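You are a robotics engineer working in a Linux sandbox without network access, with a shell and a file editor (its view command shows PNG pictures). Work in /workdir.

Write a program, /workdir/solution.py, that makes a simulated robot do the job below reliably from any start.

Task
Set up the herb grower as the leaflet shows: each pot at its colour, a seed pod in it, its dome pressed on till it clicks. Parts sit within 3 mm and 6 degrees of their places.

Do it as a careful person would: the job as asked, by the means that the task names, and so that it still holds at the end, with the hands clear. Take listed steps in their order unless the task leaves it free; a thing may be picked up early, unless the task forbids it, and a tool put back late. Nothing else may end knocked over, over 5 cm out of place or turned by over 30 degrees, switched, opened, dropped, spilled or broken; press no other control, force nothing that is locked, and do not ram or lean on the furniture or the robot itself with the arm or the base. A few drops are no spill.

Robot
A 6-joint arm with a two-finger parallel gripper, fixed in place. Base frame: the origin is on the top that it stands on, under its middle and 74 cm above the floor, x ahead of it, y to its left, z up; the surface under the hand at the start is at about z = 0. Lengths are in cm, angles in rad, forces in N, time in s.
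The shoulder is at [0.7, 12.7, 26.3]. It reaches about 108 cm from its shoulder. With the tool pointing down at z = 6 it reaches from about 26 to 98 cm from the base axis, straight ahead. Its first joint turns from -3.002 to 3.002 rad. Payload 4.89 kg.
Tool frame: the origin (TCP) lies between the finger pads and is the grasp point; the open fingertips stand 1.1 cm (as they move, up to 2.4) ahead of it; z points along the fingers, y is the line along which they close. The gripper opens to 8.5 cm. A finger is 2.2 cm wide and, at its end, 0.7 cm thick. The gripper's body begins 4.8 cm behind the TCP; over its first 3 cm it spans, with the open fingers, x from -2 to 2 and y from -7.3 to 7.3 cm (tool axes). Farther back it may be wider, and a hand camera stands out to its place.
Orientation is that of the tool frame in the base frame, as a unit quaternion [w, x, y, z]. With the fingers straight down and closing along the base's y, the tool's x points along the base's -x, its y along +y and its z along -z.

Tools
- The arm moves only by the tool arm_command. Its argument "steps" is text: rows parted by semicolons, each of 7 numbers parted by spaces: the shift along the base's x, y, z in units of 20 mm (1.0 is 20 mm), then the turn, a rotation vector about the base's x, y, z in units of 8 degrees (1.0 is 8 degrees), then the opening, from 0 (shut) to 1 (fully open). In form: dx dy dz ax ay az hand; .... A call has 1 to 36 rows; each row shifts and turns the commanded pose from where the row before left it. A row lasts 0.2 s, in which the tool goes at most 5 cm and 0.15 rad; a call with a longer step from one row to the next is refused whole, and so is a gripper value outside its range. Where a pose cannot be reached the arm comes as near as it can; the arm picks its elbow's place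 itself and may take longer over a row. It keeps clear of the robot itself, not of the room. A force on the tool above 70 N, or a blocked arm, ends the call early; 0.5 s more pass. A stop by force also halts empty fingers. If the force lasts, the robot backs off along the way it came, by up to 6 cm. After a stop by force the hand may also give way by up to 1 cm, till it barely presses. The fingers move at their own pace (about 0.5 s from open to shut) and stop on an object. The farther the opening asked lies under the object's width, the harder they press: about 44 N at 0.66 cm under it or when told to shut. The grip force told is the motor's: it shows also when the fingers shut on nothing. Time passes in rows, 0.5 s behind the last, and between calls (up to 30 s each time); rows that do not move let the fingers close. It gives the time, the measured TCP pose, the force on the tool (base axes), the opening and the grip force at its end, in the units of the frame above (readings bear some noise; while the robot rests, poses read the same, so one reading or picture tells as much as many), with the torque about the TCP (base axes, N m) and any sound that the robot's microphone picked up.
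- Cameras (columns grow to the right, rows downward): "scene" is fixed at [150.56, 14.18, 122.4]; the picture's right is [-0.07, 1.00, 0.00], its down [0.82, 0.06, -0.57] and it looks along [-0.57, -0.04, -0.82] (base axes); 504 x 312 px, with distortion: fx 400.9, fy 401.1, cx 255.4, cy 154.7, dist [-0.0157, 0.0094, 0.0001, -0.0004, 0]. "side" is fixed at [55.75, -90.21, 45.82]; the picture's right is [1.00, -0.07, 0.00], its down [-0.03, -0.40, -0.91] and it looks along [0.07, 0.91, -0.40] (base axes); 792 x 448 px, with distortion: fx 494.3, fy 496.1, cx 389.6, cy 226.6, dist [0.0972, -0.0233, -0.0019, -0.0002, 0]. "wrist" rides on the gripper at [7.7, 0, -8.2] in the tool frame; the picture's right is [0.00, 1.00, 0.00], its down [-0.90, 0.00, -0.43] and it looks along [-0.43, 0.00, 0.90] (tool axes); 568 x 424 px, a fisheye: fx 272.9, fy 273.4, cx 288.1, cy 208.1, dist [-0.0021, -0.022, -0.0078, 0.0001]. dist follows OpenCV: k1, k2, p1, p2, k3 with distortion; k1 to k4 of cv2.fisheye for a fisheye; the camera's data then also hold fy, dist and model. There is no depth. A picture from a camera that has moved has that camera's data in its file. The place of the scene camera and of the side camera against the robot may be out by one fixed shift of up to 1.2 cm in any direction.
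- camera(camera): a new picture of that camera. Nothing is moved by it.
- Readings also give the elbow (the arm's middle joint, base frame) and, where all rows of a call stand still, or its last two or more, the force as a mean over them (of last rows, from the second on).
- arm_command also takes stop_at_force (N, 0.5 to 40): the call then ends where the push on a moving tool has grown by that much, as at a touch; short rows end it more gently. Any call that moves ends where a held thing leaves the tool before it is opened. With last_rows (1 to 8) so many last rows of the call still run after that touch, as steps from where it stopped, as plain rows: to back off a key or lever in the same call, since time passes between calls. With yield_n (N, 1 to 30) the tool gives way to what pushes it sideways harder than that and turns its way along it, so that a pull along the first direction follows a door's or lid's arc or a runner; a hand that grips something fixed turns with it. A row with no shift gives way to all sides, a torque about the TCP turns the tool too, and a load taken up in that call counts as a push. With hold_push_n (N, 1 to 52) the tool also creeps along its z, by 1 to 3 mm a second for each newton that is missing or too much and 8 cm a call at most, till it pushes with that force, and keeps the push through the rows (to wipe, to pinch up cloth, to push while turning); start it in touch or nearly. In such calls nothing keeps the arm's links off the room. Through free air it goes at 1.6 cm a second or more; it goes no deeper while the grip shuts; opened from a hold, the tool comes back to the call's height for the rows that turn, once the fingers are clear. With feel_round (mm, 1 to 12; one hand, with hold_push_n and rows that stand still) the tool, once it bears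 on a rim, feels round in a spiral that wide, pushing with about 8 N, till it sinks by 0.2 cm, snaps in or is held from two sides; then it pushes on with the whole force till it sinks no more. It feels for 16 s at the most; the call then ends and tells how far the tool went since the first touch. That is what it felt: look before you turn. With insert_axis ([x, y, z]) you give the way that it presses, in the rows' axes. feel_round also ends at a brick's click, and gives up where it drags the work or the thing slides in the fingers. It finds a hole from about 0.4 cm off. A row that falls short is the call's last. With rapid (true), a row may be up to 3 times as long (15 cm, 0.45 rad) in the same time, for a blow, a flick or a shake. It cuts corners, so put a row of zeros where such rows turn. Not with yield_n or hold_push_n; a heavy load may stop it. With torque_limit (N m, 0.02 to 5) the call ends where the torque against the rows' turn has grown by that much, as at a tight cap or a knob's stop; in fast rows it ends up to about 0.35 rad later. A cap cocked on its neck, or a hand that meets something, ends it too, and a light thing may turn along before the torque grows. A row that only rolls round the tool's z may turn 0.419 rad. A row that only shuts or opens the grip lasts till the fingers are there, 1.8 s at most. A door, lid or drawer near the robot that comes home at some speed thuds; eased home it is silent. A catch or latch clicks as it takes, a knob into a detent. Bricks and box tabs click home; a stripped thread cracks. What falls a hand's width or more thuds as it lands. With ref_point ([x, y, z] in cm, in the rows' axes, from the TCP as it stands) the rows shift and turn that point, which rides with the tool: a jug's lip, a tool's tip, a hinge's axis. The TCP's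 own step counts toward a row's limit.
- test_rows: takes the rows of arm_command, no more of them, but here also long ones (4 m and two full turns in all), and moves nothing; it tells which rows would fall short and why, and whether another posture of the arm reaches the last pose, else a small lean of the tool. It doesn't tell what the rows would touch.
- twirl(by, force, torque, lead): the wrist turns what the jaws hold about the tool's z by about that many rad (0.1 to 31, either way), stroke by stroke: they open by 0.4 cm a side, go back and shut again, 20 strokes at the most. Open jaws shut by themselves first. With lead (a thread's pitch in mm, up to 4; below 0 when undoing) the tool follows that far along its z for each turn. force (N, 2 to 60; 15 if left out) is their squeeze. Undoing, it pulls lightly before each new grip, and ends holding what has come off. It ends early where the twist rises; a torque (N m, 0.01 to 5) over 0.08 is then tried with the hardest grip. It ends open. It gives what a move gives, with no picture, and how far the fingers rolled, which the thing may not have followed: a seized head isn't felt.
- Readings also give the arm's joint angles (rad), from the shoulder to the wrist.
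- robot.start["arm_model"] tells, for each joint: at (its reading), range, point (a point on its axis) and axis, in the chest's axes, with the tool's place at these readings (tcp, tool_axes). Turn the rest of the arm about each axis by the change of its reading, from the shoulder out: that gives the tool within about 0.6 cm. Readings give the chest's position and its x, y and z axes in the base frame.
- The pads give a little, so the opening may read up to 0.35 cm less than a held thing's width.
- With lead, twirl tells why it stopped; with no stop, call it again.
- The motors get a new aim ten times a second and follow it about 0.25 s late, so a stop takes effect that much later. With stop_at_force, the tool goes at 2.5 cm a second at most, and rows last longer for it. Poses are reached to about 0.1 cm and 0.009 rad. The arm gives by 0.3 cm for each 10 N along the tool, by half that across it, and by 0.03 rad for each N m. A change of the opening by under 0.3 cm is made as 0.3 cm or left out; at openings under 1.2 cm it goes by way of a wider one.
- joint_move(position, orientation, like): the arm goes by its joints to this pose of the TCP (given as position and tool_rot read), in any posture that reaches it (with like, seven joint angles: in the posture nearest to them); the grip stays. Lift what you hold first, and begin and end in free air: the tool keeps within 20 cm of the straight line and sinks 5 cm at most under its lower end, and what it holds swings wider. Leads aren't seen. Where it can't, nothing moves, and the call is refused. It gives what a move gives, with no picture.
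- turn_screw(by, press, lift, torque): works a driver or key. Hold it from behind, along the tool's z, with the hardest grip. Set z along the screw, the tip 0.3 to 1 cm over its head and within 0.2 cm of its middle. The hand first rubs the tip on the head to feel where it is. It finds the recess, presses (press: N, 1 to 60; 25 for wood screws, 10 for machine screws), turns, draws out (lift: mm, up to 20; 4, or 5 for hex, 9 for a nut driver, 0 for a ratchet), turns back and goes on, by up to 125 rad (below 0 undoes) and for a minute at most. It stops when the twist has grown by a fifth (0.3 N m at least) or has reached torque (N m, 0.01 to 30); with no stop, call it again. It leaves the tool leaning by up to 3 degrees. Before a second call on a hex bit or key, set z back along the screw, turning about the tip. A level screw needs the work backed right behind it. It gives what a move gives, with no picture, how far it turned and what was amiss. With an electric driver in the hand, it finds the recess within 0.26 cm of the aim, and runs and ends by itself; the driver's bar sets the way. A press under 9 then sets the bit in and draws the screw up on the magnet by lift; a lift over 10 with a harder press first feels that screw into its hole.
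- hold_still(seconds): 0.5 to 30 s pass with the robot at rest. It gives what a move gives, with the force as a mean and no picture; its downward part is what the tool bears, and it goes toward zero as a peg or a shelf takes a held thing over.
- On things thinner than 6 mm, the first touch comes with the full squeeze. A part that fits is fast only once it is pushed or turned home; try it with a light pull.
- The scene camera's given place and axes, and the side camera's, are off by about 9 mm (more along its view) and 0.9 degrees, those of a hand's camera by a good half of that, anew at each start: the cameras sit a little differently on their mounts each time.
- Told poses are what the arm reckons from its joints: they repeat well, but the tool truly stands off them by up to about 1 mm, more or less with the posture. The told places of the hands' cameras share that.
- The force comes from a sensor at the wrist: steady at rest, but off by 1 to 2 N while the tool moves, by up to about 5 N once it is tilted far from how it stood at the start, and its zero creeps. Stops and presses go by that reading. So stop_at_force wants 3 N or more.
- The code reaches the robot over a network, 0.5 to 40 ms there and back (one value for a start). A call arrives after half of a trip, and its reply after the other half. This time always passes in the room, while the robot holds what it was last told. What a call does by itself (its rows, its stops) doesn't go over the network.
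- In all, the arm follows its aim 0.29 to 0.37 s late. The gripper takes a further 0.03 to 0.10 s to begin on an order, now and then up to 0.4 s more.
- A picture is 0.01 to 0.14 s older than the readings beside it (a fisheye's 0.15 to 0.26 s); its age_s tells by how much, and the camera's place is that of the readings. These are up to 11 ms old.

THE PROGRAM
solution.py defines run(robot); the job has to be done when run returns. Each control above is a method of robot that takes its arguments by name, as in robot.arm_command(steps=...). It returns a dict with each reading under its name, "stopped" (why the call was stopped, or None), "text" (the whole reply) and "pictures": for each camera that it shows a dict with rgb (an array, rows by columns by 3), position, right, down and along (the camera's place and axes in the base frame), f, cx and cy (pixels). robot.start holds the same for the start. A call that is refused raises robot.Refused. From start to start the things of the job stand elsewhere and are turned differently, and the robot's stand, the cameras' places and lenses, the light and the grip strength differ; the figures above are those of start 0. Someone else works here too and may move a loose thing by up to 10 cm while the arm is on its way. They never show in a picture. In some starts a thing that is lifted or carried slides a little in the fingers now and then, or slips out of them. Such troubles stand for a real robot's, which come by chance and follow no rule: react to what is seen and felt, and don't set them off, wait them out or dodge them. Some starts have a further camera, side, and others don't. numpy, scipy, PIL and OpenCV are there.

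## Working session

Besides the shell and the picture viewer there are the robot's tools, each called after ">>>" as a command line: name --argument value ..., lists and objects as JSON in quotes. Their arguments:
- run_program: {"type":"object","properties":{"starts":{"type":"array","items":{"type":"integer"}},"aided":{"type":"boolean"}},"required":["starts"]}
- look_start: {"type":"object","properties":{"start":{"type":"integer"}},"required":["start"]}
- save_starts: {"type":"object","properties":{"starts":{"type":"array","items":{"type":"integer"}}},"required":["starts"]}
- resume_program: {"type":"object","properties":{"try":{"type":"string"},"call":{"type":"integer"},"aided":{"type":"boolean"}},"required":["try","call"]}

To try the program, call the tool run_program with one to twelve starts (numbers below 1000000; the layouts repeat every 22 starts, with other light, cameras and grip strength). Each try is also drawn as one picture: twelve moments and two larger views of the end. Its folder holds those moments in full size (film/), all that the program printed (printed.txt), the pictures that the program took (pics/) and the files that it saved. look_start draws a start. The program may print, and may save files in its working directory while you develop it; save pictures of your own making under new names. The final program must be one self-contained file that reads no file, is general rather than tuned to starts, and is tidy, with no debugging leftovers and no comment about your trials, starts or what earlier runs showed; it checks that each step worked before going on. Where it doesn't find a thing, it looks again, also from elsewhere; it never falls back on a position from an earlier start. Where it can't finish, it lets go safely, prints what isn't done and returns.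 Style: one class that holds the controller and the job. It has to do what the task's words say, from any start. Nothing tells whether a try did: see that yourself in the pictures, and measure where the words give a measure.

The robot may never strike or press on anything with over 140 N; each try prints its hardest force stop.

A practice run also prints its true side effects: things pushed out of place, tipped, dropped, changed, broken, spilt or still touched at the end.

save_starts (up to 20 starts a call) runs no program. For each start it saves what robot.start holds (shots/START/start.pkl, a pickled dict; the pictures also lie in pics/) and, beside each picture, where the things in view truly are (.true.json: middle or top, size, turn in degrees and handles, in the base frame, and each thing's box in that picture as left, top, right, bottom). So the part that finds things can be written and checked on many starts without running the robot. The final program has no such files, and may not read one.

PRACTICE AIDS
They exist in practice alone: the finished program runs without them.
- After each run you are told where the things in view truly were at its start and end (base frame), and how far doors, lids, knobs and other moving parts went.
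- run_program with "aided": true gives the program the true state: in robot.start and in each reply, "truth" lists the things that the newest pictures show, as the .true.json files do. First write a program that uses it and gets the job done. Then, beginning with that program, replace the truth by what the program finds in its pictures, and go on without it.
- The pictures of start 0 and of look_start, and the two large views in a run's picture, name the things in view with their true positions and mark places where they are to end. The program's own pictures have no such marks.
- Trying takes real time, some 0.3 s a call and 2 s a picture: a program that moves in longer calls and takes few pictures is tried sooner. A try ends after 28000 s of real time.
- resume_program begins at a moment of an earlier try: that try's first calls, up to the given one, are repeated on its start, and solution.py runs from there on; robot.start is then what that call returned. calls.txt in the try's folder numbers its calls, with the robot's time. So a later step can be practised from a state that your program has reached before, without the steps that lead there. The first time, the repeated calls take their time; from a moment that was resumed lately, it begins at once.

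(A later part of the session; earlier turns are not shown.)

```bash
cd /workdir && cat src/c_camera.py src/d_finding.py
```

```text
# ---------------------------------------------------------------- pictures

def project(view, local):
    """Pixels of points given in the camera's axes."""
    k = view.dist
    radius = np.hypot(local[..., 0], local[..., 1]) + 1e-9
    angle = np.minimum(np.arctan2(radius, local[..., 2]), 1.4)
    square = angle * angle
    scale = angle * (1 + square * (k[0] + square * (k[1] + square * (k[2] + square * k[3])))) / radius
    return local[..., :2] * scale[..., None] * view.focal + view.centre


def pixels(view, points):
    return project(view, apply(inverse(view.eye), points))


def rays(view, pixel):
    """Directions in the base frame through these pixels."""
    flat = (np.asarray(pixel, float) - view.centre) / view.focal
    bent = np.linalg.norm(flat, axis=-1, keepdims=True) + 1e-9
    angles = np.linspace(0, 1.25, 200)
    table = project(view, np.column_stack([np.sin(angles), 0 * angles, np.cos(angles)]))[:, 0]
    angle = np.interp(bent, (table - view.centre[0]) / view.focal[0], angles)
    return np.concatenate([flat / bent * np.sin(angle), np.cos(angle)], -1) @ view.eye[:3, :3].T


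def sample(image, pixel):
    pixel = np.asarray(pixel, np.float32)
    flat = pixel.reshape(-1, 2)
    padded = np.zeros((len(flat) // 1024 + 1, 1024, 2), np.float32)
    padded.reshape(-1, 2)[:len(flat)] = flat
    values = cv2.remap(image, padded, None, cv2.INTER_LINEAR)
    return values.reshape(-1, *image.shape[2:])[:len(flat)].reshape(pixel.shape[:-1] + image.shape[2:])


def free_area(view, margin):
    """The part of the picture that neither the fingers nor the rim of the lens cover."""
    height, width = view.rgb.shape[:2]
    mask = np.zeros((height, width), np.uint8)
    cv2.circle(mask, tuple(int(c) for c in view.centre), int(view.focal[0] * 1.0), 1, -1)
    half, tip = view.gap / 2, fingertip(view.gap)
    pieces = [[(1.1, half, tip), (1.1, half + 0.7, tip), (1.1, half, tip - 3.8), (1.1, half + 0.7, tip - 3.8)],
              [(0.8, half, tip - 0.8), (0.8, half + 1.3, tip - 0.8), (0.8, half, tip - 4), (0.8, half + 1.6, tip - 4)],
              [(1.9, half + 0.1, tip - 4), (1.9, half + 1.5, tip - 4), (1.9, 0.4, -7.5), (1.9, 2.5, -7.5)],
              [(1.4, half + 0.5, tip - 4.2), (1.4, half + 3.2, tip - 4.2), (1.4, 7.4, -7.5), (1.4, 2, -7.5)]]
    for piece in pieces:
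        for side in (-1, 1):
            corners = np.array(piece) * (1, side, 1)
            outline = pixels(view, apply(view.tool, np.vstack([corners, corners * (-1, 1, 1)])))
            cv2.fillConvexPoly(mask, cv2.convexHull(np.round(outline).astype(np.int32)), 0)
    mask[:1], mask[-14:], mask[:, :1], mask[:, -1:] = 0, 0, 0, 0
    return cv2.erode(mask, np.ones((2 * margin + 1, 2 * margin + 1), np.uint8)).astype(np.float32)


def told_pose(picture):
    rotation = Rotation.from_matrix(np.column_stack([picture["right"], picture["down"], picture["along"]]))
    return pose(picture["position"], rotation.as_matrix())


def make_view(picture, tool, gap, mount):
    """A picture of the hand camera with all that is needed to measure in it."""
    told = told_pose(picture)
    view = Record(rgb=np.ascontiguousarray(picture["rgb"]), told=told, eye=told @ mount, tool=tool, gap=gap,
                  focal=np.array([picture["f"], picture["fy"]]), centre=np.array([picture["cx"], picture["cy"]]),
                  dist=np.asarray(picture["dist"], float))
    view.smooth = cv2.GaussianBlur(view.rgb.astype(np.float32), (0, 0), 0.7)
    view.slopes = [cv2.Scharr(view.smooth, cv2.CV_32F, 1 - k, k) / 32 for k in range(2)]
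    view.free = free_area(view, 3)
    return view


# ---------------------------------------------------------------- fitting shapes to the edges in pictures

SIGHT_STEPS = np.array([0.12, 0.25, 0.4, 0.6, 0.85, 1.15, 1.5, 2, 2.6, 3.3, 4, 4.8, 5.6, 6.5, 7.5, 8.5, 10, 12])


def hidden_by(shape, frame, points, eye, depth):
    """Which of these points (base frame) the shape hides from the eye."""
    back = inverse(frame)
    points, eye = apply(back, points), apply(back, eye)
    sight = points[:, None] + unit(eye - points)[:, None] * SIGHT_STEPS[:, None]
    return shape.field(sight).min(1) < -depth


def visible_edges(view, shape, frame, others=()):
    """Edge samples (in the shape's axes) that this view can show."""
    eye = view.eye[:3, 3]
    edges = shape.edges(apply(inverse(frame), eye))
    edges = edges[~hidden_by(shape, frame, apply(frame, edges[:, :3]), eye, 0.025)]
    points = apply(frame, edges[:, :3])
    steep = np.abs(np.sum(unit(points - eye) * (edges[:, 3:] @ frame[:3, :3].T), 1)) > 0.97
    shown = (sample(view.free, pixels(view, points)) > 0.99) & ~steep
    for other in others:
        if np.linalg.norm(other.pose[:3, 3] - frame[:3, 3]) < other.shape.reach + shape.reach + 5:
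            shown &= ~hidden_by(other.shape, other.pose, points, eye, 0.025)
    return edges[shown]


def outline_pixels(view, frame, edges):
    """Pixels of edge samples and the edges' normals in the picture."""
    local = inverse(view.eye) @ frame
    pixel = project(view, apply(local, edges[:, :3]))
    tangent = unit(project(view, apply(local, edges[:, :3] + 0.01 * edges[:, 3:])) - pixel)
    return pixel, tangent[:, ::-1] * (1, -1)


def edge_strength(view, pixel, normal):
    """How strong an edge with this normal is at these pixels."""
    slope_x, slope_y = sample(view.slopes[0], pixel), sample(view.slopes[1], pixel)
    across = slope_x * normal[..., :1] + slope_y * normal[..., 1:]
    along = slope_y * normal[..., :1] - slope_x * normal[..., 1:]
    return np.linalg.norm(across, axis=-1), np.linalg.norm(along, axis=-1)


def find_edges(view, pixel, normal, spread):
    """For each sample the offset along its normal to the likeliest edge, and that edge's weight."""
    offsets = np.arange(-int(4 * spread + 3), int(4 * spread + 3) + 1) * 0.5
    across, along = edge_strength(view, pixel[:, None] + normal[:, None] * offsets[:, None], normal[:, None])
    before, middle, after = across[:, :-2], across[:, 1:-1], across[:, 2:]
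    clear = np.maximum(middle - 1.5 * along[:, 1:-1], 0) * ((middle > before) & (middle >= after))
    weight = clear ** 2 / (clear ** 2 + 4.0 ** 2)
    merit = weight * (clear + 1) ** 0.25 * np.exp(-0.5 * (offsets[1:-1] / (1.3 * spread)) ** 2)
    best = np.arange(len(pixel)), merit.argmax(1)
    bend = before[best] - 2 * middle[best] + after[best]
    fine = np.clip(0.25 * (before[best] - after[best]) / np.minimum(bend, -1e-6), -0.25, 0.25)
    return offsets[1:-1][best[1]] + fine, weight[best]


def best_shift(view, pixel, normal, spread):
    """The shift in the picture that lays a whole outline best on the edges there."""
    every = len(pixel) // 250 + 1
    shifts = grid(*[np.linspace(-2 * spread, 2 * spread, 21)] * 2)
    across, along = edge_strength(view, pixel[::every] + shifts[:, None], normal[::every])
    clear = np.maximum(across - along, 0)
    return shifts[np.argmax(np.mean(clear / (clear + 6), 1) * np.exp(-np.sum(shifts ** 2, 1) / (6 * spread) ** 2))]


def edge_terms(view, frame, edges, spread):
    """Offsets to the edges found, their weights, and how they change with the pose and with the camera's mount."""
    pixel, normal = outline_pixels(view, frame, edges)
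    if spread > 3:
        offset, weight = normal @ best_shift(view, pixel, normal, spread), np.ones(len(pixel))
    else:
        offset, weight = find_edges(view, pixel, normal, spread)
        weight = weight / (1 + (offset / (0.7 * spread)) ** 2) ** 2
    points = apply(frame, edges[:, :3])
    local = apply(inverse(view.eye), points)
    slope = np.column_stack([np.sum((project(view, local + 0.01 * axis) - pixel) * normal, 1) / 0.01
                             for axis in np.eye(3)])
    pull = slope @ view.eye[:3, :3].T
    by_pose = np.hstack([pull, np.cross(points - frame[:3, 3], pull)])
    by_mount = np.hstack([-slope, np.cross(slope, local)])
    return offset, weight, by_pose, by_mount


def nudged(frame, step):
    return pose(frame[:3, 3] + step[:3], turn(step[3:]) @ frame[:3, :3])


def fit(shape, guess, views, slack, spreads=(4, 2.5, 1.5, 1, 0.8), others=()):
    """Fit a shape's pose to the views; slack is how far (shift x, y, z, turn x, y, z) the guess may be off."""
    stiffness = np.diag(1 / np.square(slack)) if np.ndim(slack) == 1 else slack
    frame = guess
    for spread in spreads:
        seen = [(view, visible_edges(view, shape, frame, others)) for view in views]
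        for _ in range(2):
            error = np.concatenate([frame[:3, 3] - guess[:3, 3], turn_vector(frame[:3, :3] @ guess[:3, :3].T)])
            matrix, vector = stiffness.copy(), -stiffness @ error
            for view, edges in seen:
                if len(edges):
                    offset, weight, by_pose, _ = edge_terms(view, frame, edges, spread)
                    weighted = by_pose.T * weight / (2 * spread) ** 2
                    matrix, vector = matrix + weighted @ by_pose, vector + weighted @ offset
            frame = nudged(frame, np.linalg.solve(matrix, vector))
    return Record(pose=frame, score=agreement(shape, frame, views, others))


def best_fit(shape, guesses, views, slack, spreads=(4, 2.5, 1.5, 1, 0.8), others=()):
    """The best of the fits from several guesses; the first is kept unless another is clearly better."""
    first, *rest = [fit(shape, guess, views, slack, spreads, others) for guess in guesses]
    return max([first] + [match for match in rest if match.score > first.score + 0.05], key=lambda match: match.score)


def agreement(shape, frame, views, others=()):
    """The share of a shape's edges that the views confirm."""
    total, count = 0.0, 0
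    for view in views:
        edges = visible_edges(view, shape, frame, others)
        if len(edges):
            offset, weight = find_edges(view, *outline_pixels(view, frame, edges), 0.8)
            total, count = total + np.sum(weight * np.exp(-0.5 * (offset / 0.9) ** 2)), count + len(edges)
    return total / (count + 5)



# ---------------------------------------------------------------- finding things

CELL = 0.4
WORKSPACE = ((8, 120), (-70, 70))


def tints(colours):
    logs = np.log(np.asarray(colours, np.float32) + 8)
    return np.stack([logs[..., 0] - logs[..., 1], logs[..., 2] - logs[..., 1], logs.mean(-1)], -1)


def likeness(item, tint):
    return np.exp(-0.5 * np.sum(np.square((tint - item.tint) / item.tolerance), -1))


def table_tint(views):
    points = grid(np.arange(25, 80.0), np.arange(-25, 25.0), [0])
    seen = [(view, pixels(view, points)) for view in views]
    return np.median(np.vstack([tints(sample(view.smooth, at)[sample(view.free, at) > 0.99]) for view, at in seen]), 0)


def from_above(views, level, region, taken):
    """The views laid over each other on a level plane: each one's weight and tints, and their mean edge directions.
    Left out is what the things already taken stand on or hide."""
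    xs, ys = (np.arange(*span, CELL) for span in region)
    points = grid(xs, ys, [level]).reshape(len(xs), len(ys), 3).astype(np.float32)
    vacant, tall = np.ones(points.shape[:2], bool), []
    for other in taken:
        near = np.linalg.norm(points - other.pose[:3, 3], axis=-1) < other.shape.reach + 5
        heights = apply(other.pose, other.shape.skin)[:, 2]
        for z in np.percentile(heights, (5, 60)):
            vacant[near] &= other.shape.field(apply(inverse(other.pose), points[near] * (1, 1, 0) + z * Z)) > 0.8
        tall += [(other, heights.max())] * int(heights.max() > 15)
    layers, edges, total = [], 0, 0
    for view in views:
        at, sight = pixels(view, points), view.eye[:3, 3] - points
        length = np.linalg.norm(sight, axis=-1)
        weight = vacant * (sample(view.free, at) > 0.99) * (sight[..., 2] / length) ** 4 * np.minimum(40 / length, 1.5) ** 2
        for other, top in tall:
            rising = sight[::4, ::4] / sight[::4, ::4, 2:]
            gaps = [other.shape.field(apply(inverse(other.pose), points[::4, ::4] + rising * (z - level)))
                    for z in np.linspace(0.5, top, 10)]
            weight *= cv2.resize(np.min(gaps, 0), weight.shape[::-1]) > 2.5
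        image = sample(view.smooth, at)
        along_x, along_y = (cv2.Scharr(image, cv2.CV_32F, k, 1 - k) / 32 for k in range(2))
        doubled = np.sum((along_x + 1j * along_y) ** 2, -1)
        edges, total = edges + weight * doubled / (np.abs(doubled) + 9.0 ** 2), total + weight
        layers.append((weight, tints(image)))
    total = np.maximum(total, 0.25)
    return Record(points=points, edges=edges / total, layers=[(weight / total, tint) for weight, tint in layers])


def stencils(rest, yaw):
    """What a resting thing looks like from above: its edge directions and its area, about its middle."""
    frame = pose(rotation=turn(Z * yaw)) @ rest.pose
    edges = rest.shape.edges(apply(inverse(frame), 60 * Z))
    points, tangents = apply(frame, edges[:, :3]), edges[:, 3:] @ frame[:3, :3].T
    keep = (np.abs(points[:, 2] - rest.level) < 1.5) & (np.abs(tangents[:, 2]) < 0.5)
    middle = points[:, :2].mean(0)
    half = int(np.abs(points[:, :2] - middle).max() / CELL) + 2
    lines = np.zeros((2 * half + 1,) * 2, complex)
    cells = np.round((points[keep, :2] - middle) / CELL).astype(int) + half
    np.add.at(lines, tuple(cells.T), -(tangents[keep, 0] + 1j * tangents[keep, 1]) ** 2 / keep.sum())
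    steps = np.arange(-half, half + 1) * CELL
    inside = rest.shape.field(apply(inverse(frame), grid(steps + middle[0], steps + middle[1], [0.5, rest.level - 0.3])))
    area = (inside.reshape(*lines.shape, 2).min(-1) < 0.05).astype(float)
    return shifted(frame, -np.append(middle, 0)), lines, area / area.sum()


def guesses(item, rest, views, table, region, taken, count):
    """The likeliest poses of a thing that rests in this way, away from the things already taken."""
    found = []
    for floor in rest.floors:
        plan = from_above(views, floor + rest.level, region, taken)
        colour = sum(weight * likeness(item, tint - table) for weight, tint in plan.layers)
        maps = [np.float32(part) for part in (plan.edges.real, plan.edges.imag, colour)]
        best, frames = np.zeros(colour.shape), np.zeros(colour.shape + (4, 4))
        for yaw in np.linspace(0, rest.period, int(rest.period * rest.shape.reach / 1.1) + 1, endpoint=False):
            frame, lines, area = stencils(rest, yaw)
            real, imaginary, paint = (cv2.filter2D(part, -1, stencil, borderType=cv2.BORDER_CONSTANT)
                                      for part, stencil in zip(maps, (lines.real, lines.imag, area)))
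            merit = np.maximum(real + imaginary + 0.1, 0) * (paint + 0.05)
            better = merit > best
            best[better], frames[better] = merit[better], frame
        for cell in zip(*np.nonzero((best == cv2.dilate(best, np.ones((7, 7)))) & (best > 0.02))):
            found.append((best[cell], shifted(frames[cell], plan.points[cell] * (1, 1, 0) + floor * Z)))
    return sorted(found, key=lambda entry: -entry[0])[:count]


def thing(item, frame, shape=None, score=1.0):
    return Record(kind=item, shape=shape or item.shape, pose=frame, score=score)


def obstacle(name, shape, frame, margin):
    return thing(Record(name=name, shape=shape, margin=margin), frame)


def without(items, unwanted):
    return [item for item in items if not any(item is other for other in unwanted)]


def best_views(views, point, count):
    """The views that show this point nearest and most squarely."""
    def worth(view):
        sight = point - view.eye[:3, 3]
        return (sample(view.free, pixels(view, point[None]))[0] > 0.99) * np.dot(unit(sight), view.eye[:3, 2]) / np.dot(sight, sight)
    return [view for view in sorted(views, key=worth, reverse=True)[:count] if worth(view) > 0]


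def find(item, views, table, region, taken, count=1):
    """The best matches for a kind of thing in the views, best first; score tells how well edges and colour agree."""
    matches, found = [], []
    for rest in item.rests:
        for merit, guess in guesses(item, rest, views, table, region, taken, count + 3):
            near = best_views(views, centre_of(rest.shape, guess), 5)
            lean = 0.1 if rest.shape.round else 0.03
            match = fit(rest.shape, guess, near, (1, 1, 0.4, lean, lean, 0.15), (2.5, 1.8, 1.3, 0.9), taken)
            score = match.score * min(1, merit / 0.25) * (1 if rest is item.rests[0] else 0.9)
            matches.append(thing(item, match.pose, rest.shape, score))
    for match in sorted(matches, key=lambda match: -match.score):
        middle = centre_of(match.shape, match.pose)
        if all(np.linalg.norm(middle - centre_of(other.shape, other.pose)) > 2.8 for other in found):
            found.append(match)
    return found


def heaps(views, table, taken):
    """Large coloured things that are not part of the kit, as blocks to keep clear of."""
    plan = from_above(views, 4, WORKSPACE, taken)
    gaudy = sum(weight * (np.linalg.norm((tint - table)[..., :2] - (-0.07, 0.08), axis=-1) > 0.25)
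                for weight, tint in plan.layers) > 0.5
    found = []
    solid_parts = cv2.morphologyEx(np.uint8(gaudy), cv2.MORPH_OPEN, np.ones((17, 17)))
    labels = cv2.connectedComponents(np.uint8(gaudy) & cv2.dilate(solid_parts, np.ones((13, 13))))[1]
    for label in np.unique(labels[solid_parts > 0]):
        outline = cv2.convexHull(plan.points[labels == label][:, :2].copy())[:, 0]
        middle = outline.mean(0)
        shape = solid([prism(outline - middle, 0, 11, cell=0.2)], [loop(outline - middle, z, 1) for z in (0, 11)])
        found.append(obstacle("heap", shape, pose([*middle, 0]), 0.5))
    return found


def bare_spots(views, table, outline, taken):
    """Points of the table inside an outline, and for each how far it is to anything but the bare table top."""
    plan = from_above(views, 0.4, WORKSPACE, taken)
    inside = plane_field(outline, cell=CELL)(plan.points[..., 0], plan.points[..., 1]) < 0
    wooden = sum(weight * (np.linalg.norm((tint - table)[..., :2], axis=-1) < 0.13) for weight, tint in plan.layers)
    bare = inside & (cv2.blur(wooden, (3, 3)) > 0.5)
    return plan.points * (1, 1, 0), CELL * cv2.distanceTransform(np.uint8(bare), cv2.DIST_L2, 5)


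def label_tint(views, deck, x):
    """The colour of the label in front of the deck's hole at x, without its white lettering."""
    points = apply(deck.pose, grid(x + np.linspace(-2, 2, 21), LABEL_ROW + np.linspace(-0.6, 0.6, 7), [0.8]))
    seen = np.vstack([tints(sample(view.smooth, pixels(view, points))) for view in best_views(views, points.mean(0), 2)])
    return np.median(seen[seen[:, 2] <= np.median(seen[:, 2])], 0)


def calibrate(views, things, mount):
    """How the hand camera truly sits, from things that lie level and were seen from many sides."""
    for spread in (6, 5, 4, 3.1, 2, 2, 1.5, 1.5, 1, 1, 1, 0.8, 0.8):
        size = 6 + 6 * len(things)
        matrix, vector = np.diag(1 / np.square([1, 1, 1, 0.02, 0.02, 0.02] + [1, 1, 1, 0.002, 0.002, 0.1] * len(things))), np.zeros(size)
        matrix[8, 8], vector[8] = 1e4, -1e4 * things[0].pose[2, 3]
        for k, seen in enumerate(things):
            index = np.r_[0:6, 6 + 6 * k:12 + 6 * k]
            vector[index[9:11]] = np.cross(seen.pose[:3, 2], Z)[:2] * matrix[index[9], index[9]]
            for view in views:
                edges = visible_edges(view, seen.shape, seen.pose)
                if len(edges):
                    offset, weight, by_pose, by_mount = edge_terms(view, seen.pose, edges, spread)
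                    terms = np.hstack([by_mount, by_pose])
                    weighted = terms.T * weight / 4
                    matrix[np.ix_(index, index)] += weighted @ terms
                    vector[index] += weighted @ offset
        step = np.linalg.solve(matrix, vector).reshape(-1, 6)
        mount = mount @ pose(step[0, :3], turn(step[0, 3:]))
        for seen, change in zip(things, step[1:]):
            seen.pose = nudged(seen.pose, change)
        for view in views:
            view.eye = view.told @ mount
    return mount
```

```bash
cd /workdir && cat src/e_arm.py src/f_seeing.py
```

```text
# ---------------------------------------------------------------- the controller and the job

SURVEY = ((28, 30, 0.2), (28, -15, 0.2), (28, -60, 0.2), (48, -52, 0.25), (48, -24, 0.25), (48, 4, 0.25), (48, 32, 0.25),
          (72, 30, 0.45), (72, 8, 0.45), (72, -14, 0.45))  # the camera's radius, azimuth (degrees) and pitch
SWINGS = (0, -11, 11)
PROBES = [np.zeros(3)] * 3 + [radius * heading(2.4 * k) for k, radius in enumerate(0.055 * np.sqrt(np.arange(1, 22)))]
LET_GO = 0.8  # how much wider than a part the fingers open to leave it
TRIES = 8


class Gardener:
    """Sets up the herb grower in the leaflet's order, with the hand camera as its eye."""

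    def __init__(self, robot):
        self.robot = robot
        self.opening = FULL_GAP
        self.mount = np.eye(4)
        self.kinds = kit()
        self.stand = obstacle("stand", stand_shape(), pose(), 0.5)
        self.things, self.built, self.overview, self.shunned = [], [], [], []
        self.base = self.table = self.outline = self.held = None
        self.clicked = False
        self.read(robot.start)
        self.learn_arm(robot.start)

    # ------------------------------------------------------------ the arm's geometry

    def learn_arm(self, start):
        model = start["arm_model"]
        points, spins = np.array(model["point"]), np.array(model["axis"])
        side = spins[1]
        in_plane = points - np.outer(points @ side, side)
        self.shoulder = points[0] + start["chest position"]
        self.upper_arm = np.linalg.norm(in_plane[3] - in_plane[1])
        self.forearm = np.linalg.norm(in_plane[4] - in_plane[3])
        self.side_step = (points[5] - points[0]) @ side
        self.wrist_step = (points[5] - points[6]) @ spins[5]
        self.hand_length = (model["tcp"] - points[5]) @ spins[6]
        self.limits = np.delete(np.array(model["range"]), 2, 0) + (0.06, -0.06)
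        self.limits[2, 0], self.limits[4], self.limits[5] = 0.2, (0.35, np.pi - 0.35), (-3, 3)
        self.camera_in_tool = inverse(self.tool) @ told_pose(start["pictures"]["wrist"])

    def joints(self, frame):
        """The joint angles for a tool pose in the elbow-up posture, or None if it is out of reach."""
        x_axis, z_axis = frame[:3, 0], frame[:3, 2]
        wrist = frame[:3, 3] - self.hand_length * z_axis - self.shoulder
        spread = np.hypot(wrist[0], wrist[1])
        if spread < self.side_step + 4:
            return None
        pan = bearing(wrist) - np.arcsin(self.side_step / spread)
        out, side = heading(pan), heading(pan + np.pi / 2)
        slope = np.arctan2(-z_axis[2], z_axis @ out)
        link = np.sin(slope) * out + np.cos(slope) * Z
        target = wrist - self.wrist_step * link
        radius, height = target @ out, target[2]
        cosine = (radius ** 2 + height ** 2 - self.upper_arm ** 2 - self.forearm ** 2) / (
            2 * self.upper_arm * self.forearm)
        if abs(cosine) > 1:
            return None
        elbow = np.arccos(cosine)
        lift = np.arctan2(radius, height) - np.arctan2(self.forearm * np.sin(elbow),
                                                       self.upper_arm + self.forearm * cosine)
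        angles = np.array([pan, lift, elbow, lift + elbow + np.pi / 2 - slope, np.arccos(np.clip(z_axis @ side, -1, 1)),
                           np.arctan2(frame[:3, 1] @ link, -x_axis @ link)])
        return angles if np.all((angles > self.limits[:, 0]) & (angles < self.limits[:, 1])) else None

    def forward(self, angles):
        """The tool pose for these joint angles, and balls (centre, radius) that cover the forearm and the wrist."""
        pan, lift, elbow, pitch, swing, roll = angles
        out, side = heading(pan), heading(pan + np.pi / 2)
        slope = lift + elbow + np.pi / 2 - pitch
        upper, lower, link = (np.sin(a) * out + np.cos(a) * Z for a in (lift, lift + elbow, slope))
        z_axis = np.sin(swing) * np.cross(side, link) + np.cos(swing) * side
        x_axis = -np.cos(roll) * link - np.sin(roll) * np.cross(z_axis, link)
        end = self.shoulder + self.upper_arm * upper + self.forearm * lower
        bend = end + self.side_step * side
        tcp = bend + self.wrist_step * link + self.hand_length * z_axis
        centres = [end - 20 * lower, end - 10 * lower, end, (end + bend) / 2, bend, bend + self.wrist_step * link / 2]
        return (pose(tcp, np.column_stack([x_axis, np.cross(z_axis, x_axis), z_axis])),
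                np.column_stack([centres, np.full(len(centres), 5.5)]))

    def clearance(self, frames, balls, but=(), floor=MAT_TOP):
        """How near the hand (these balls) and the arm come to anything at these tool poses; -inf if out of reach."""
        postures = [self.joints(frame) for frame in frames]
        if any(angles is None for angles in postures):
            return -np.inf
        hand = np.vstack([np.column_stack([apply(frame, balls[:, :3]), balls[:, 3]]) for frame in frames])
        whole = np.vstack([hand] + [self.forward(angles)[1] for angles in postures])
        least = min(5.0, np.min(whole[:, 2] - whole[:, 3]) - floor)
        for other in [self.stand] + without(self.things, but):
            near = hand if other is self.stand else whole
            near = near[np.linalg.norm(near[:, :3] - other.pose[:3, 3], axis=1) - near[:, 3] < other.shape.reach + 5]
            if len(near):
                gaps = other.shape.field(apply(inverse(other.pose), near[:, :3])) - near[:, 3]
                least = min(least, gaps.min() - other.kind.margin)
        return least

    def strain(self, frame):
        """How awkward a tool pose is for the arm."""
        angles = self.joints(frame)
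        return (angle_between(frame[:3, 2], -Z) + 0.08 * angles[5] ** 2 + 4 * max(0, 0.6 - angles[2])
                + 3 * max(0, angles[2] - 2.55) + 2 * max(0, abs(angles[4] - np.pi / 2) - 0.8))

    def carried(self):
        """Balls that cover the hand and what it holds."""
        balls = hand_balls(max(self.gap, self.opening))
        if self.held:
            skin = apply(self.held.in_hand, self.held.shape.skin)
            balls = np.vstack([balls, np.column_stack([skin, np.full(len(skin), 0.1)])])
        return balls

    # ------------------------------------------------------------ moving

    def read(self, reply):
        w, x, y, z = reply["tool_rot"]
        self.tool = pose(reply["position"], Rotation.from_quat([x, y, z, w]).as_matrix())
        self.gap, self.squeeze = reply["finger_gap"], reply["gripper_force"]
        sounds = " ".join(words for words in reply.get("text", "").splitlines() if words.startswith("heard"))
        self.clicked = self.clicked or "snap" in sounds or "click" in sounds

    def rows(self, path, pace):
        """Rows that lead from where the tool stands through these poses; pace is the longest step on each leg."""
        rows, last = [], self.tool
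        for frame, step in zip(path, np.broadcast_to(pace, len(path))):
            shift, spin = frame[:3, 3] - last[:3, 3], turn_vector(frame[:3, :3] @ last[:3, :3].T)
            count = int(max(np.linalg.norm(shift) / step, np.linalg.norm(spin) / (0.035 * step)) + 0.999) or 1
            numbers = [*(shift / 2 / count), *(np.degrees(spin) / 8 / count), self.opening / FULL_GAP]
            rows += [" ".join(f"{number:.5f}" for number in numbers)] * count
            last = frame
        return rows

    def follow(self, path, pace=4.0, **options):
        """Pass through these poses. Returns why the move was stopped, or None."""
        rows = self.rows(path, pace)
        for first in range(0, len(rows), 36):
            reply = self.robot.arm_command(steps=";".join(rows[first:first + 36]), **options)
            self.read(reply)
            if reply["stopped"]:
                return reply["stopped"]
        return None

    def hover(self, goal):
        """Come down on a pose nearby. The arm ignores tiny steps, so each correction ends in a short stroke."""
        for _ in range(3):
            if self.follow([shifted(goal, 0.5 * Z), goal], (1.0, 0.17)):
                return
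            if np.linalg.norm((self.tool - goal)[:2, 3]) < 0.03 and distance(self.tool, goal)[1] < 0.005:
                return

    def set_fingers(self, opening):
        self.opening = float(np.clip(opening, 0, FULL_GAP))
        self.follow([self.tool] * 2)

    def sweep(self, start, end):
        """Tool poses on the way from one pose to another when all joints turn evenly."""
        first, last = self.joints(start), self.joints(end)
        if first is None or last is None:
            return [end]
        fine = [self.forward(first + part * (last - first))[0] for part in np.linspace(0, 1, 7)]
        length = max(np.max(np.array(distance(a, b)) / (3.9, 0.135)) for a, b in zip(fine, fine[1:]))
        parts = np.linspace(0, 1, int(6 * length) + 2)[1:-1]
        return [self.forward(first + part * (last - first))[0] for part in parts] + [end]

    def raised(self, frame, balls, height):
        """This pose, lifted till nothing of the hand is lower than height, and drawn in where that is out of reach."""
        bottom = np.min(apply(frame, balls[:, :3])[:, 2] - balls[:, 3])
        lifted = shifted(frame, Z * max(0, height - bottom))
        inwards = unit((self.shoulder - frame[:3, 3]) * (1, 1, 0))
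        for step in (0, 2, 4, 6, 9, 12, 16, -3, -6, -10):
            if self.joints(shifted(lifted, step * inwards)) is not None:
                return shifted(lifted, step * inwards)
        return lifted

    def route(self, goal):
        """The lowest way up, across and down to the goal that keeps clear of everything, or None."""
        balls, but = self.carried(), [self.held]
        ends = [self.clearance([end], balls, but) for end in (self.tool, goal)]
        if ends[1] == -np.inf:
            return None
        shift, spin = distance(self.tool, goal)
        if shift < 5 and spin < 0.3 and self.clearance(self.sweep(self.tool, goal), balls, but) > min(*ends, 2) - 0.3:
            return [goal]
        ways = []
        for height in range(12, 42, 3):
            top, over = self.raised(self.tool, balls, height), self.raised(goal, balls, height)
            legs = [self.sweep(self.tool, top), self.sweep(top, over), self.sweep(over, goal)]
            needs = (min(ends[0], 2) - 0.3, 2, min(ends[1], 2) - 0.3)
            lack = max(need - self.clearance(leg, balls, but) for leg, need in zip(legs, needs))
            ways.append((lack, [frame for leg in legs for frame in leg]))
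            if lack <= 0:
                break
        lack, way = min(ways, key=lambda entry: entry[0])
        return way if lack < 1.2 else None

    def travel(self, goal):
        """Go to a pose through free air, and tell whether the tool got there."""
        way = self.route(goal)
        return way is not None and not self.follow(way) and distance(self.tool, goal)[0] < 1

    # ------------------------------------------------------------ looking

    def camera_pose(self, target, direction, pitch, reach):
        """The tool pose that shows the target from this far, looking along direction and pitch away from plumb."""
        along = np.sin(pitch) * heading(direction) - np.cos(pitch) * Z
        eye = pose(target - reach * along, axes(along, heading(direction + np.pi / 2)))
        return eye @ inverse(self.camera_in_tool @ self.mount)

    def picture(self):
        self.read(self.robot.hold_still(seconds=0.5))
        return make_view(self.robot.camera(camera="wrist")["pictures"]["wrist"], self.tool, self.gap, self.mount)

    def survey(self, swing=0):
        """Pictures of the whole table from high above everything on it; swing (degrees) shifts them all."""
        if not self.held:
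            self.opening = FULL_GAP
        self.follow([self.raised(self.tool, self.carried(), 35)])
        views = []
        for radius, azimuth, pitch in SURVEY:
            direction = np.radians(azimuth + swing)
            eye = self.shoulder * (1, 1, 0) + radius * heading(direction) + 44 * Z
            self.follow(self.sweep(self.tool, self.raised(self.camera_pose(eye, direction, pitch, 0), self.carried(), 28)))
            views.append(self.picture())
        return views

    def look_at(self, point, turns, pitch, reach, count=1):
        """Pictures of a point from the first of these directions (from the radial one) that the arm can take."""
        views = []
        for spin in turns:
            for lean in (pitch, pitch + 0.25, pitch + 0.5):
                goal = self.camera_pose(point, bearing(point - self.shoulder) + spin, lean, reach)
                if len(views) < count and self.clearance([goal], self.carried(), [self.held]) > 2 and self.travel(goal):
                    views.append(self.picture())
                    break
        return views

    def known(self, name):
        return [part for part in self.things if part.kind.name == name]

    def add(self, name, views, region=WORKSPACE):
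        """Look in the views for the things of a kind that are missing, and tell whether all are known now."""
        item = self.kinds[name]
        missing = item.count - len(self.known(name))
        for match in find(item, views, self.table, region, self.things, missing)[:missing] if missing else ():
            if match.score > 0.33:
                self.things.append(match)
                if name == "post":
                    self.choose_foot(match)
        return len(self.known(name)) == item.count

    def choose_foot(self, post):
        """Of the post's two ends, the one that lies nearer to the arm becomes its foot."""
        if post.pose[:3, 2] @ (centre_of(post.shape, post.pose) - self.shoulder) < 0:
            post.pose = post.pose @ pose(POST_LENGTH * Z, turn(X * np.pi))

    def learn_camera(self):
        """Find the base and the deck, and learn from them how the hand camera truly sits."""
        for swing in SWINGS:
            self.things, views = [], self.survey(swing)
            self.table = table_tint(views)
            if self.add("base", views) and self.add("deck", views):
                self.add("leaflet", views)
                self.base = self.things[0]
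                middle = apply(self.base.pose, 7 * Z)
                for turns, pitch in (((1.7, 1.3, 2.1), 0.55), ((0, 0.4, -0.4), 0.15), ((-1.7, -1.3, -2.1), 0.55)):
                    views += self.look_at(middle, turns, pitch, 32)
                self.things, self.built = self.things[:2], [self.base]
                self.mount = calibrate(views, self.things, self.mount)
                return views
        raise RuntimeError("the base and the deck were not found")

    def take_stock(self):
        """Find everything on the table."""
        views = self.overview = self.learn_camera()
        self.add("leaflet", views)
        self.things += heaps(views, self.table, self.things)
        if not all([self.add(name, views) for name in self.kinds]):
            views = self.survey(SWINGS[1])
            for name in self.kinds:
                self.add(name, views)
        feet = np.vstack([apply(part.pose, part.shape.skin) for part in self.things])
        self.outline = cv2.convexHull(np.float32(feet[feet[:, 2] < 3, :2]))[:, 0]

    def read_labels(self):
        """The kind of pot that the label at each of the deck's holes asks for."""
        deck, = self.known("deck")
        pots = [item for item in self.kinds.values() if item.name.endswith(" pot")]
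        white = self.kinds["post"].tint
        labels = [label_tint(self.overview, deck, x) - self.table for x, _ in DECK_HOLES]
        kinship = np.array([[unit((label - white)[:2]) @ unit((item.tint - white)[:2]) for item in pots] for label in labels])
        return [pots[k].name for k in linear_sum_assignment(kinship, maximize=True)[1]]

    def search(self, name, near=None):
        """Look for a missing thing round the point where it was last, then all over the table."""
        if near is not None:
            views = self.look_at(near * (1, 1, 0), (0, 0.8, -0.8, 0.4, -0.4), 0.3, 38, count=3)
            if views and self.add(name, views, [(middle - 30, middle + 30) for middle in near[:2]]):
                return
        for swing in SWINGS:
            if self.add(name, self.survey(swing)):
                return

    def lose(self, part):
        """Forget where a part was, and look for it."""
        self.things = without(self.things, [part])
        self.search(part.kind.name, centre_of(part.shape, part.pose))

    def track(self, part, views):
        """Measure a loose part again where it was last seen, and tell whether the newest view shows it there."""
        lean, others = 0.05 if part.shape.round else 0.02, without(self.things, [part])
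        guesses = [shifted(part.pose, rise * Z) for rise in (0, 0.4, -0.4)]
        match = best_fit(part.shape, guesses, views, (0.3, 0.3, 0.06, lean, lean, 0.05), others=others)
        if agreement(part.shape, match.pose, views[-1:], others) < 0.3:
            return False
        part.pose = match.pose
        return True

    def move_built(self, base_pose):
        change = base_pose @ inverse(self.base.pose)
        for part in self.built:
            part.pose = change @ part.pose

    def track_base(self, view):
        """Measure the base again, with all that is built on it, and tell whether it is still there."""
        match = fit(self.base.shape, self.base.pose, [view], (0.3, 0.3, 0.01, 0.0005, 0.0005, 0.02), (3.1, 2, 1.3, 0.9),
                    without(self.things, [self.base]))
        if match.score > 0.3:
            self.move_built(match.pose)
        return match.score > 0.3

    def find_base(self):
        """Look for the base after it has been moved."""
        middle = apply(self.base.pose, 7 * Z)
        views = self.look_at(middle, (0, 0.8, -0.8, 0.4, -0.4), 0.3, 42, count=3)
        region = [(centre - 32, centre + 32) for centre in middle[:2]]
        matches = find(self.base.kind, views, self.table, region, without(self.things, self.built)) if views else []
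        if matches and matches[0].score > 0.2:
            self.move_built(matches[0].pose)

    def track_held(self, view):
        """Measure how the held part sits between the fingers; it may have slid or swung in them."""
        part = self.held
        part.pose = self.tool @ part.in_hand
        pads, across = apply(self.tool, 1.5 * Z), self.tool[:3, 1]
        guesses = [shifted(swung(part.pose, pads, swing * across), -slide * Z)
                   for slide in (0, 0.5, 1) for swing in (0, -0.1, 0.1, -0.25, 0.25)]
        stiffness = np.diag(1 / np.square([0.15, 0.15, 0.02, 0, 0, 0] + np.r_[0, 0, 0, 1, 1, 1] * 1.0))
        stiffness[3:, 3:] = self.tool[:3, :3] @ np.diag(1 / np.square([0.01, 0.05, 0.01])) @ self.tool[:3, :3].T
        match = best_fit(part.shape, guesses, [view], stiffness, (3.1, 2, 1.3, 0.9), without(self.things, [part]))
        if match.score > 0.25:
            part.pose, part.in_hand = match.pose, inverse(self.tool) @ match.pose

    def track_seat(self, view, step):
        """The pose of a step's seat, from the edges of its support round the seat's rim."""
        support = step.support
        shape = excerpt(support.shape, step.rim, step.extent)
        match = fit(shape, support.pose, [view], (0.07, 0.07, 0.005, 0.0005, 0.0005, 0.002), (1.5, 1, 0.8),
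                    without(self.things, [support]))
        return (match.pose if match.score > 0.3 else support.pose) @ step.place
```

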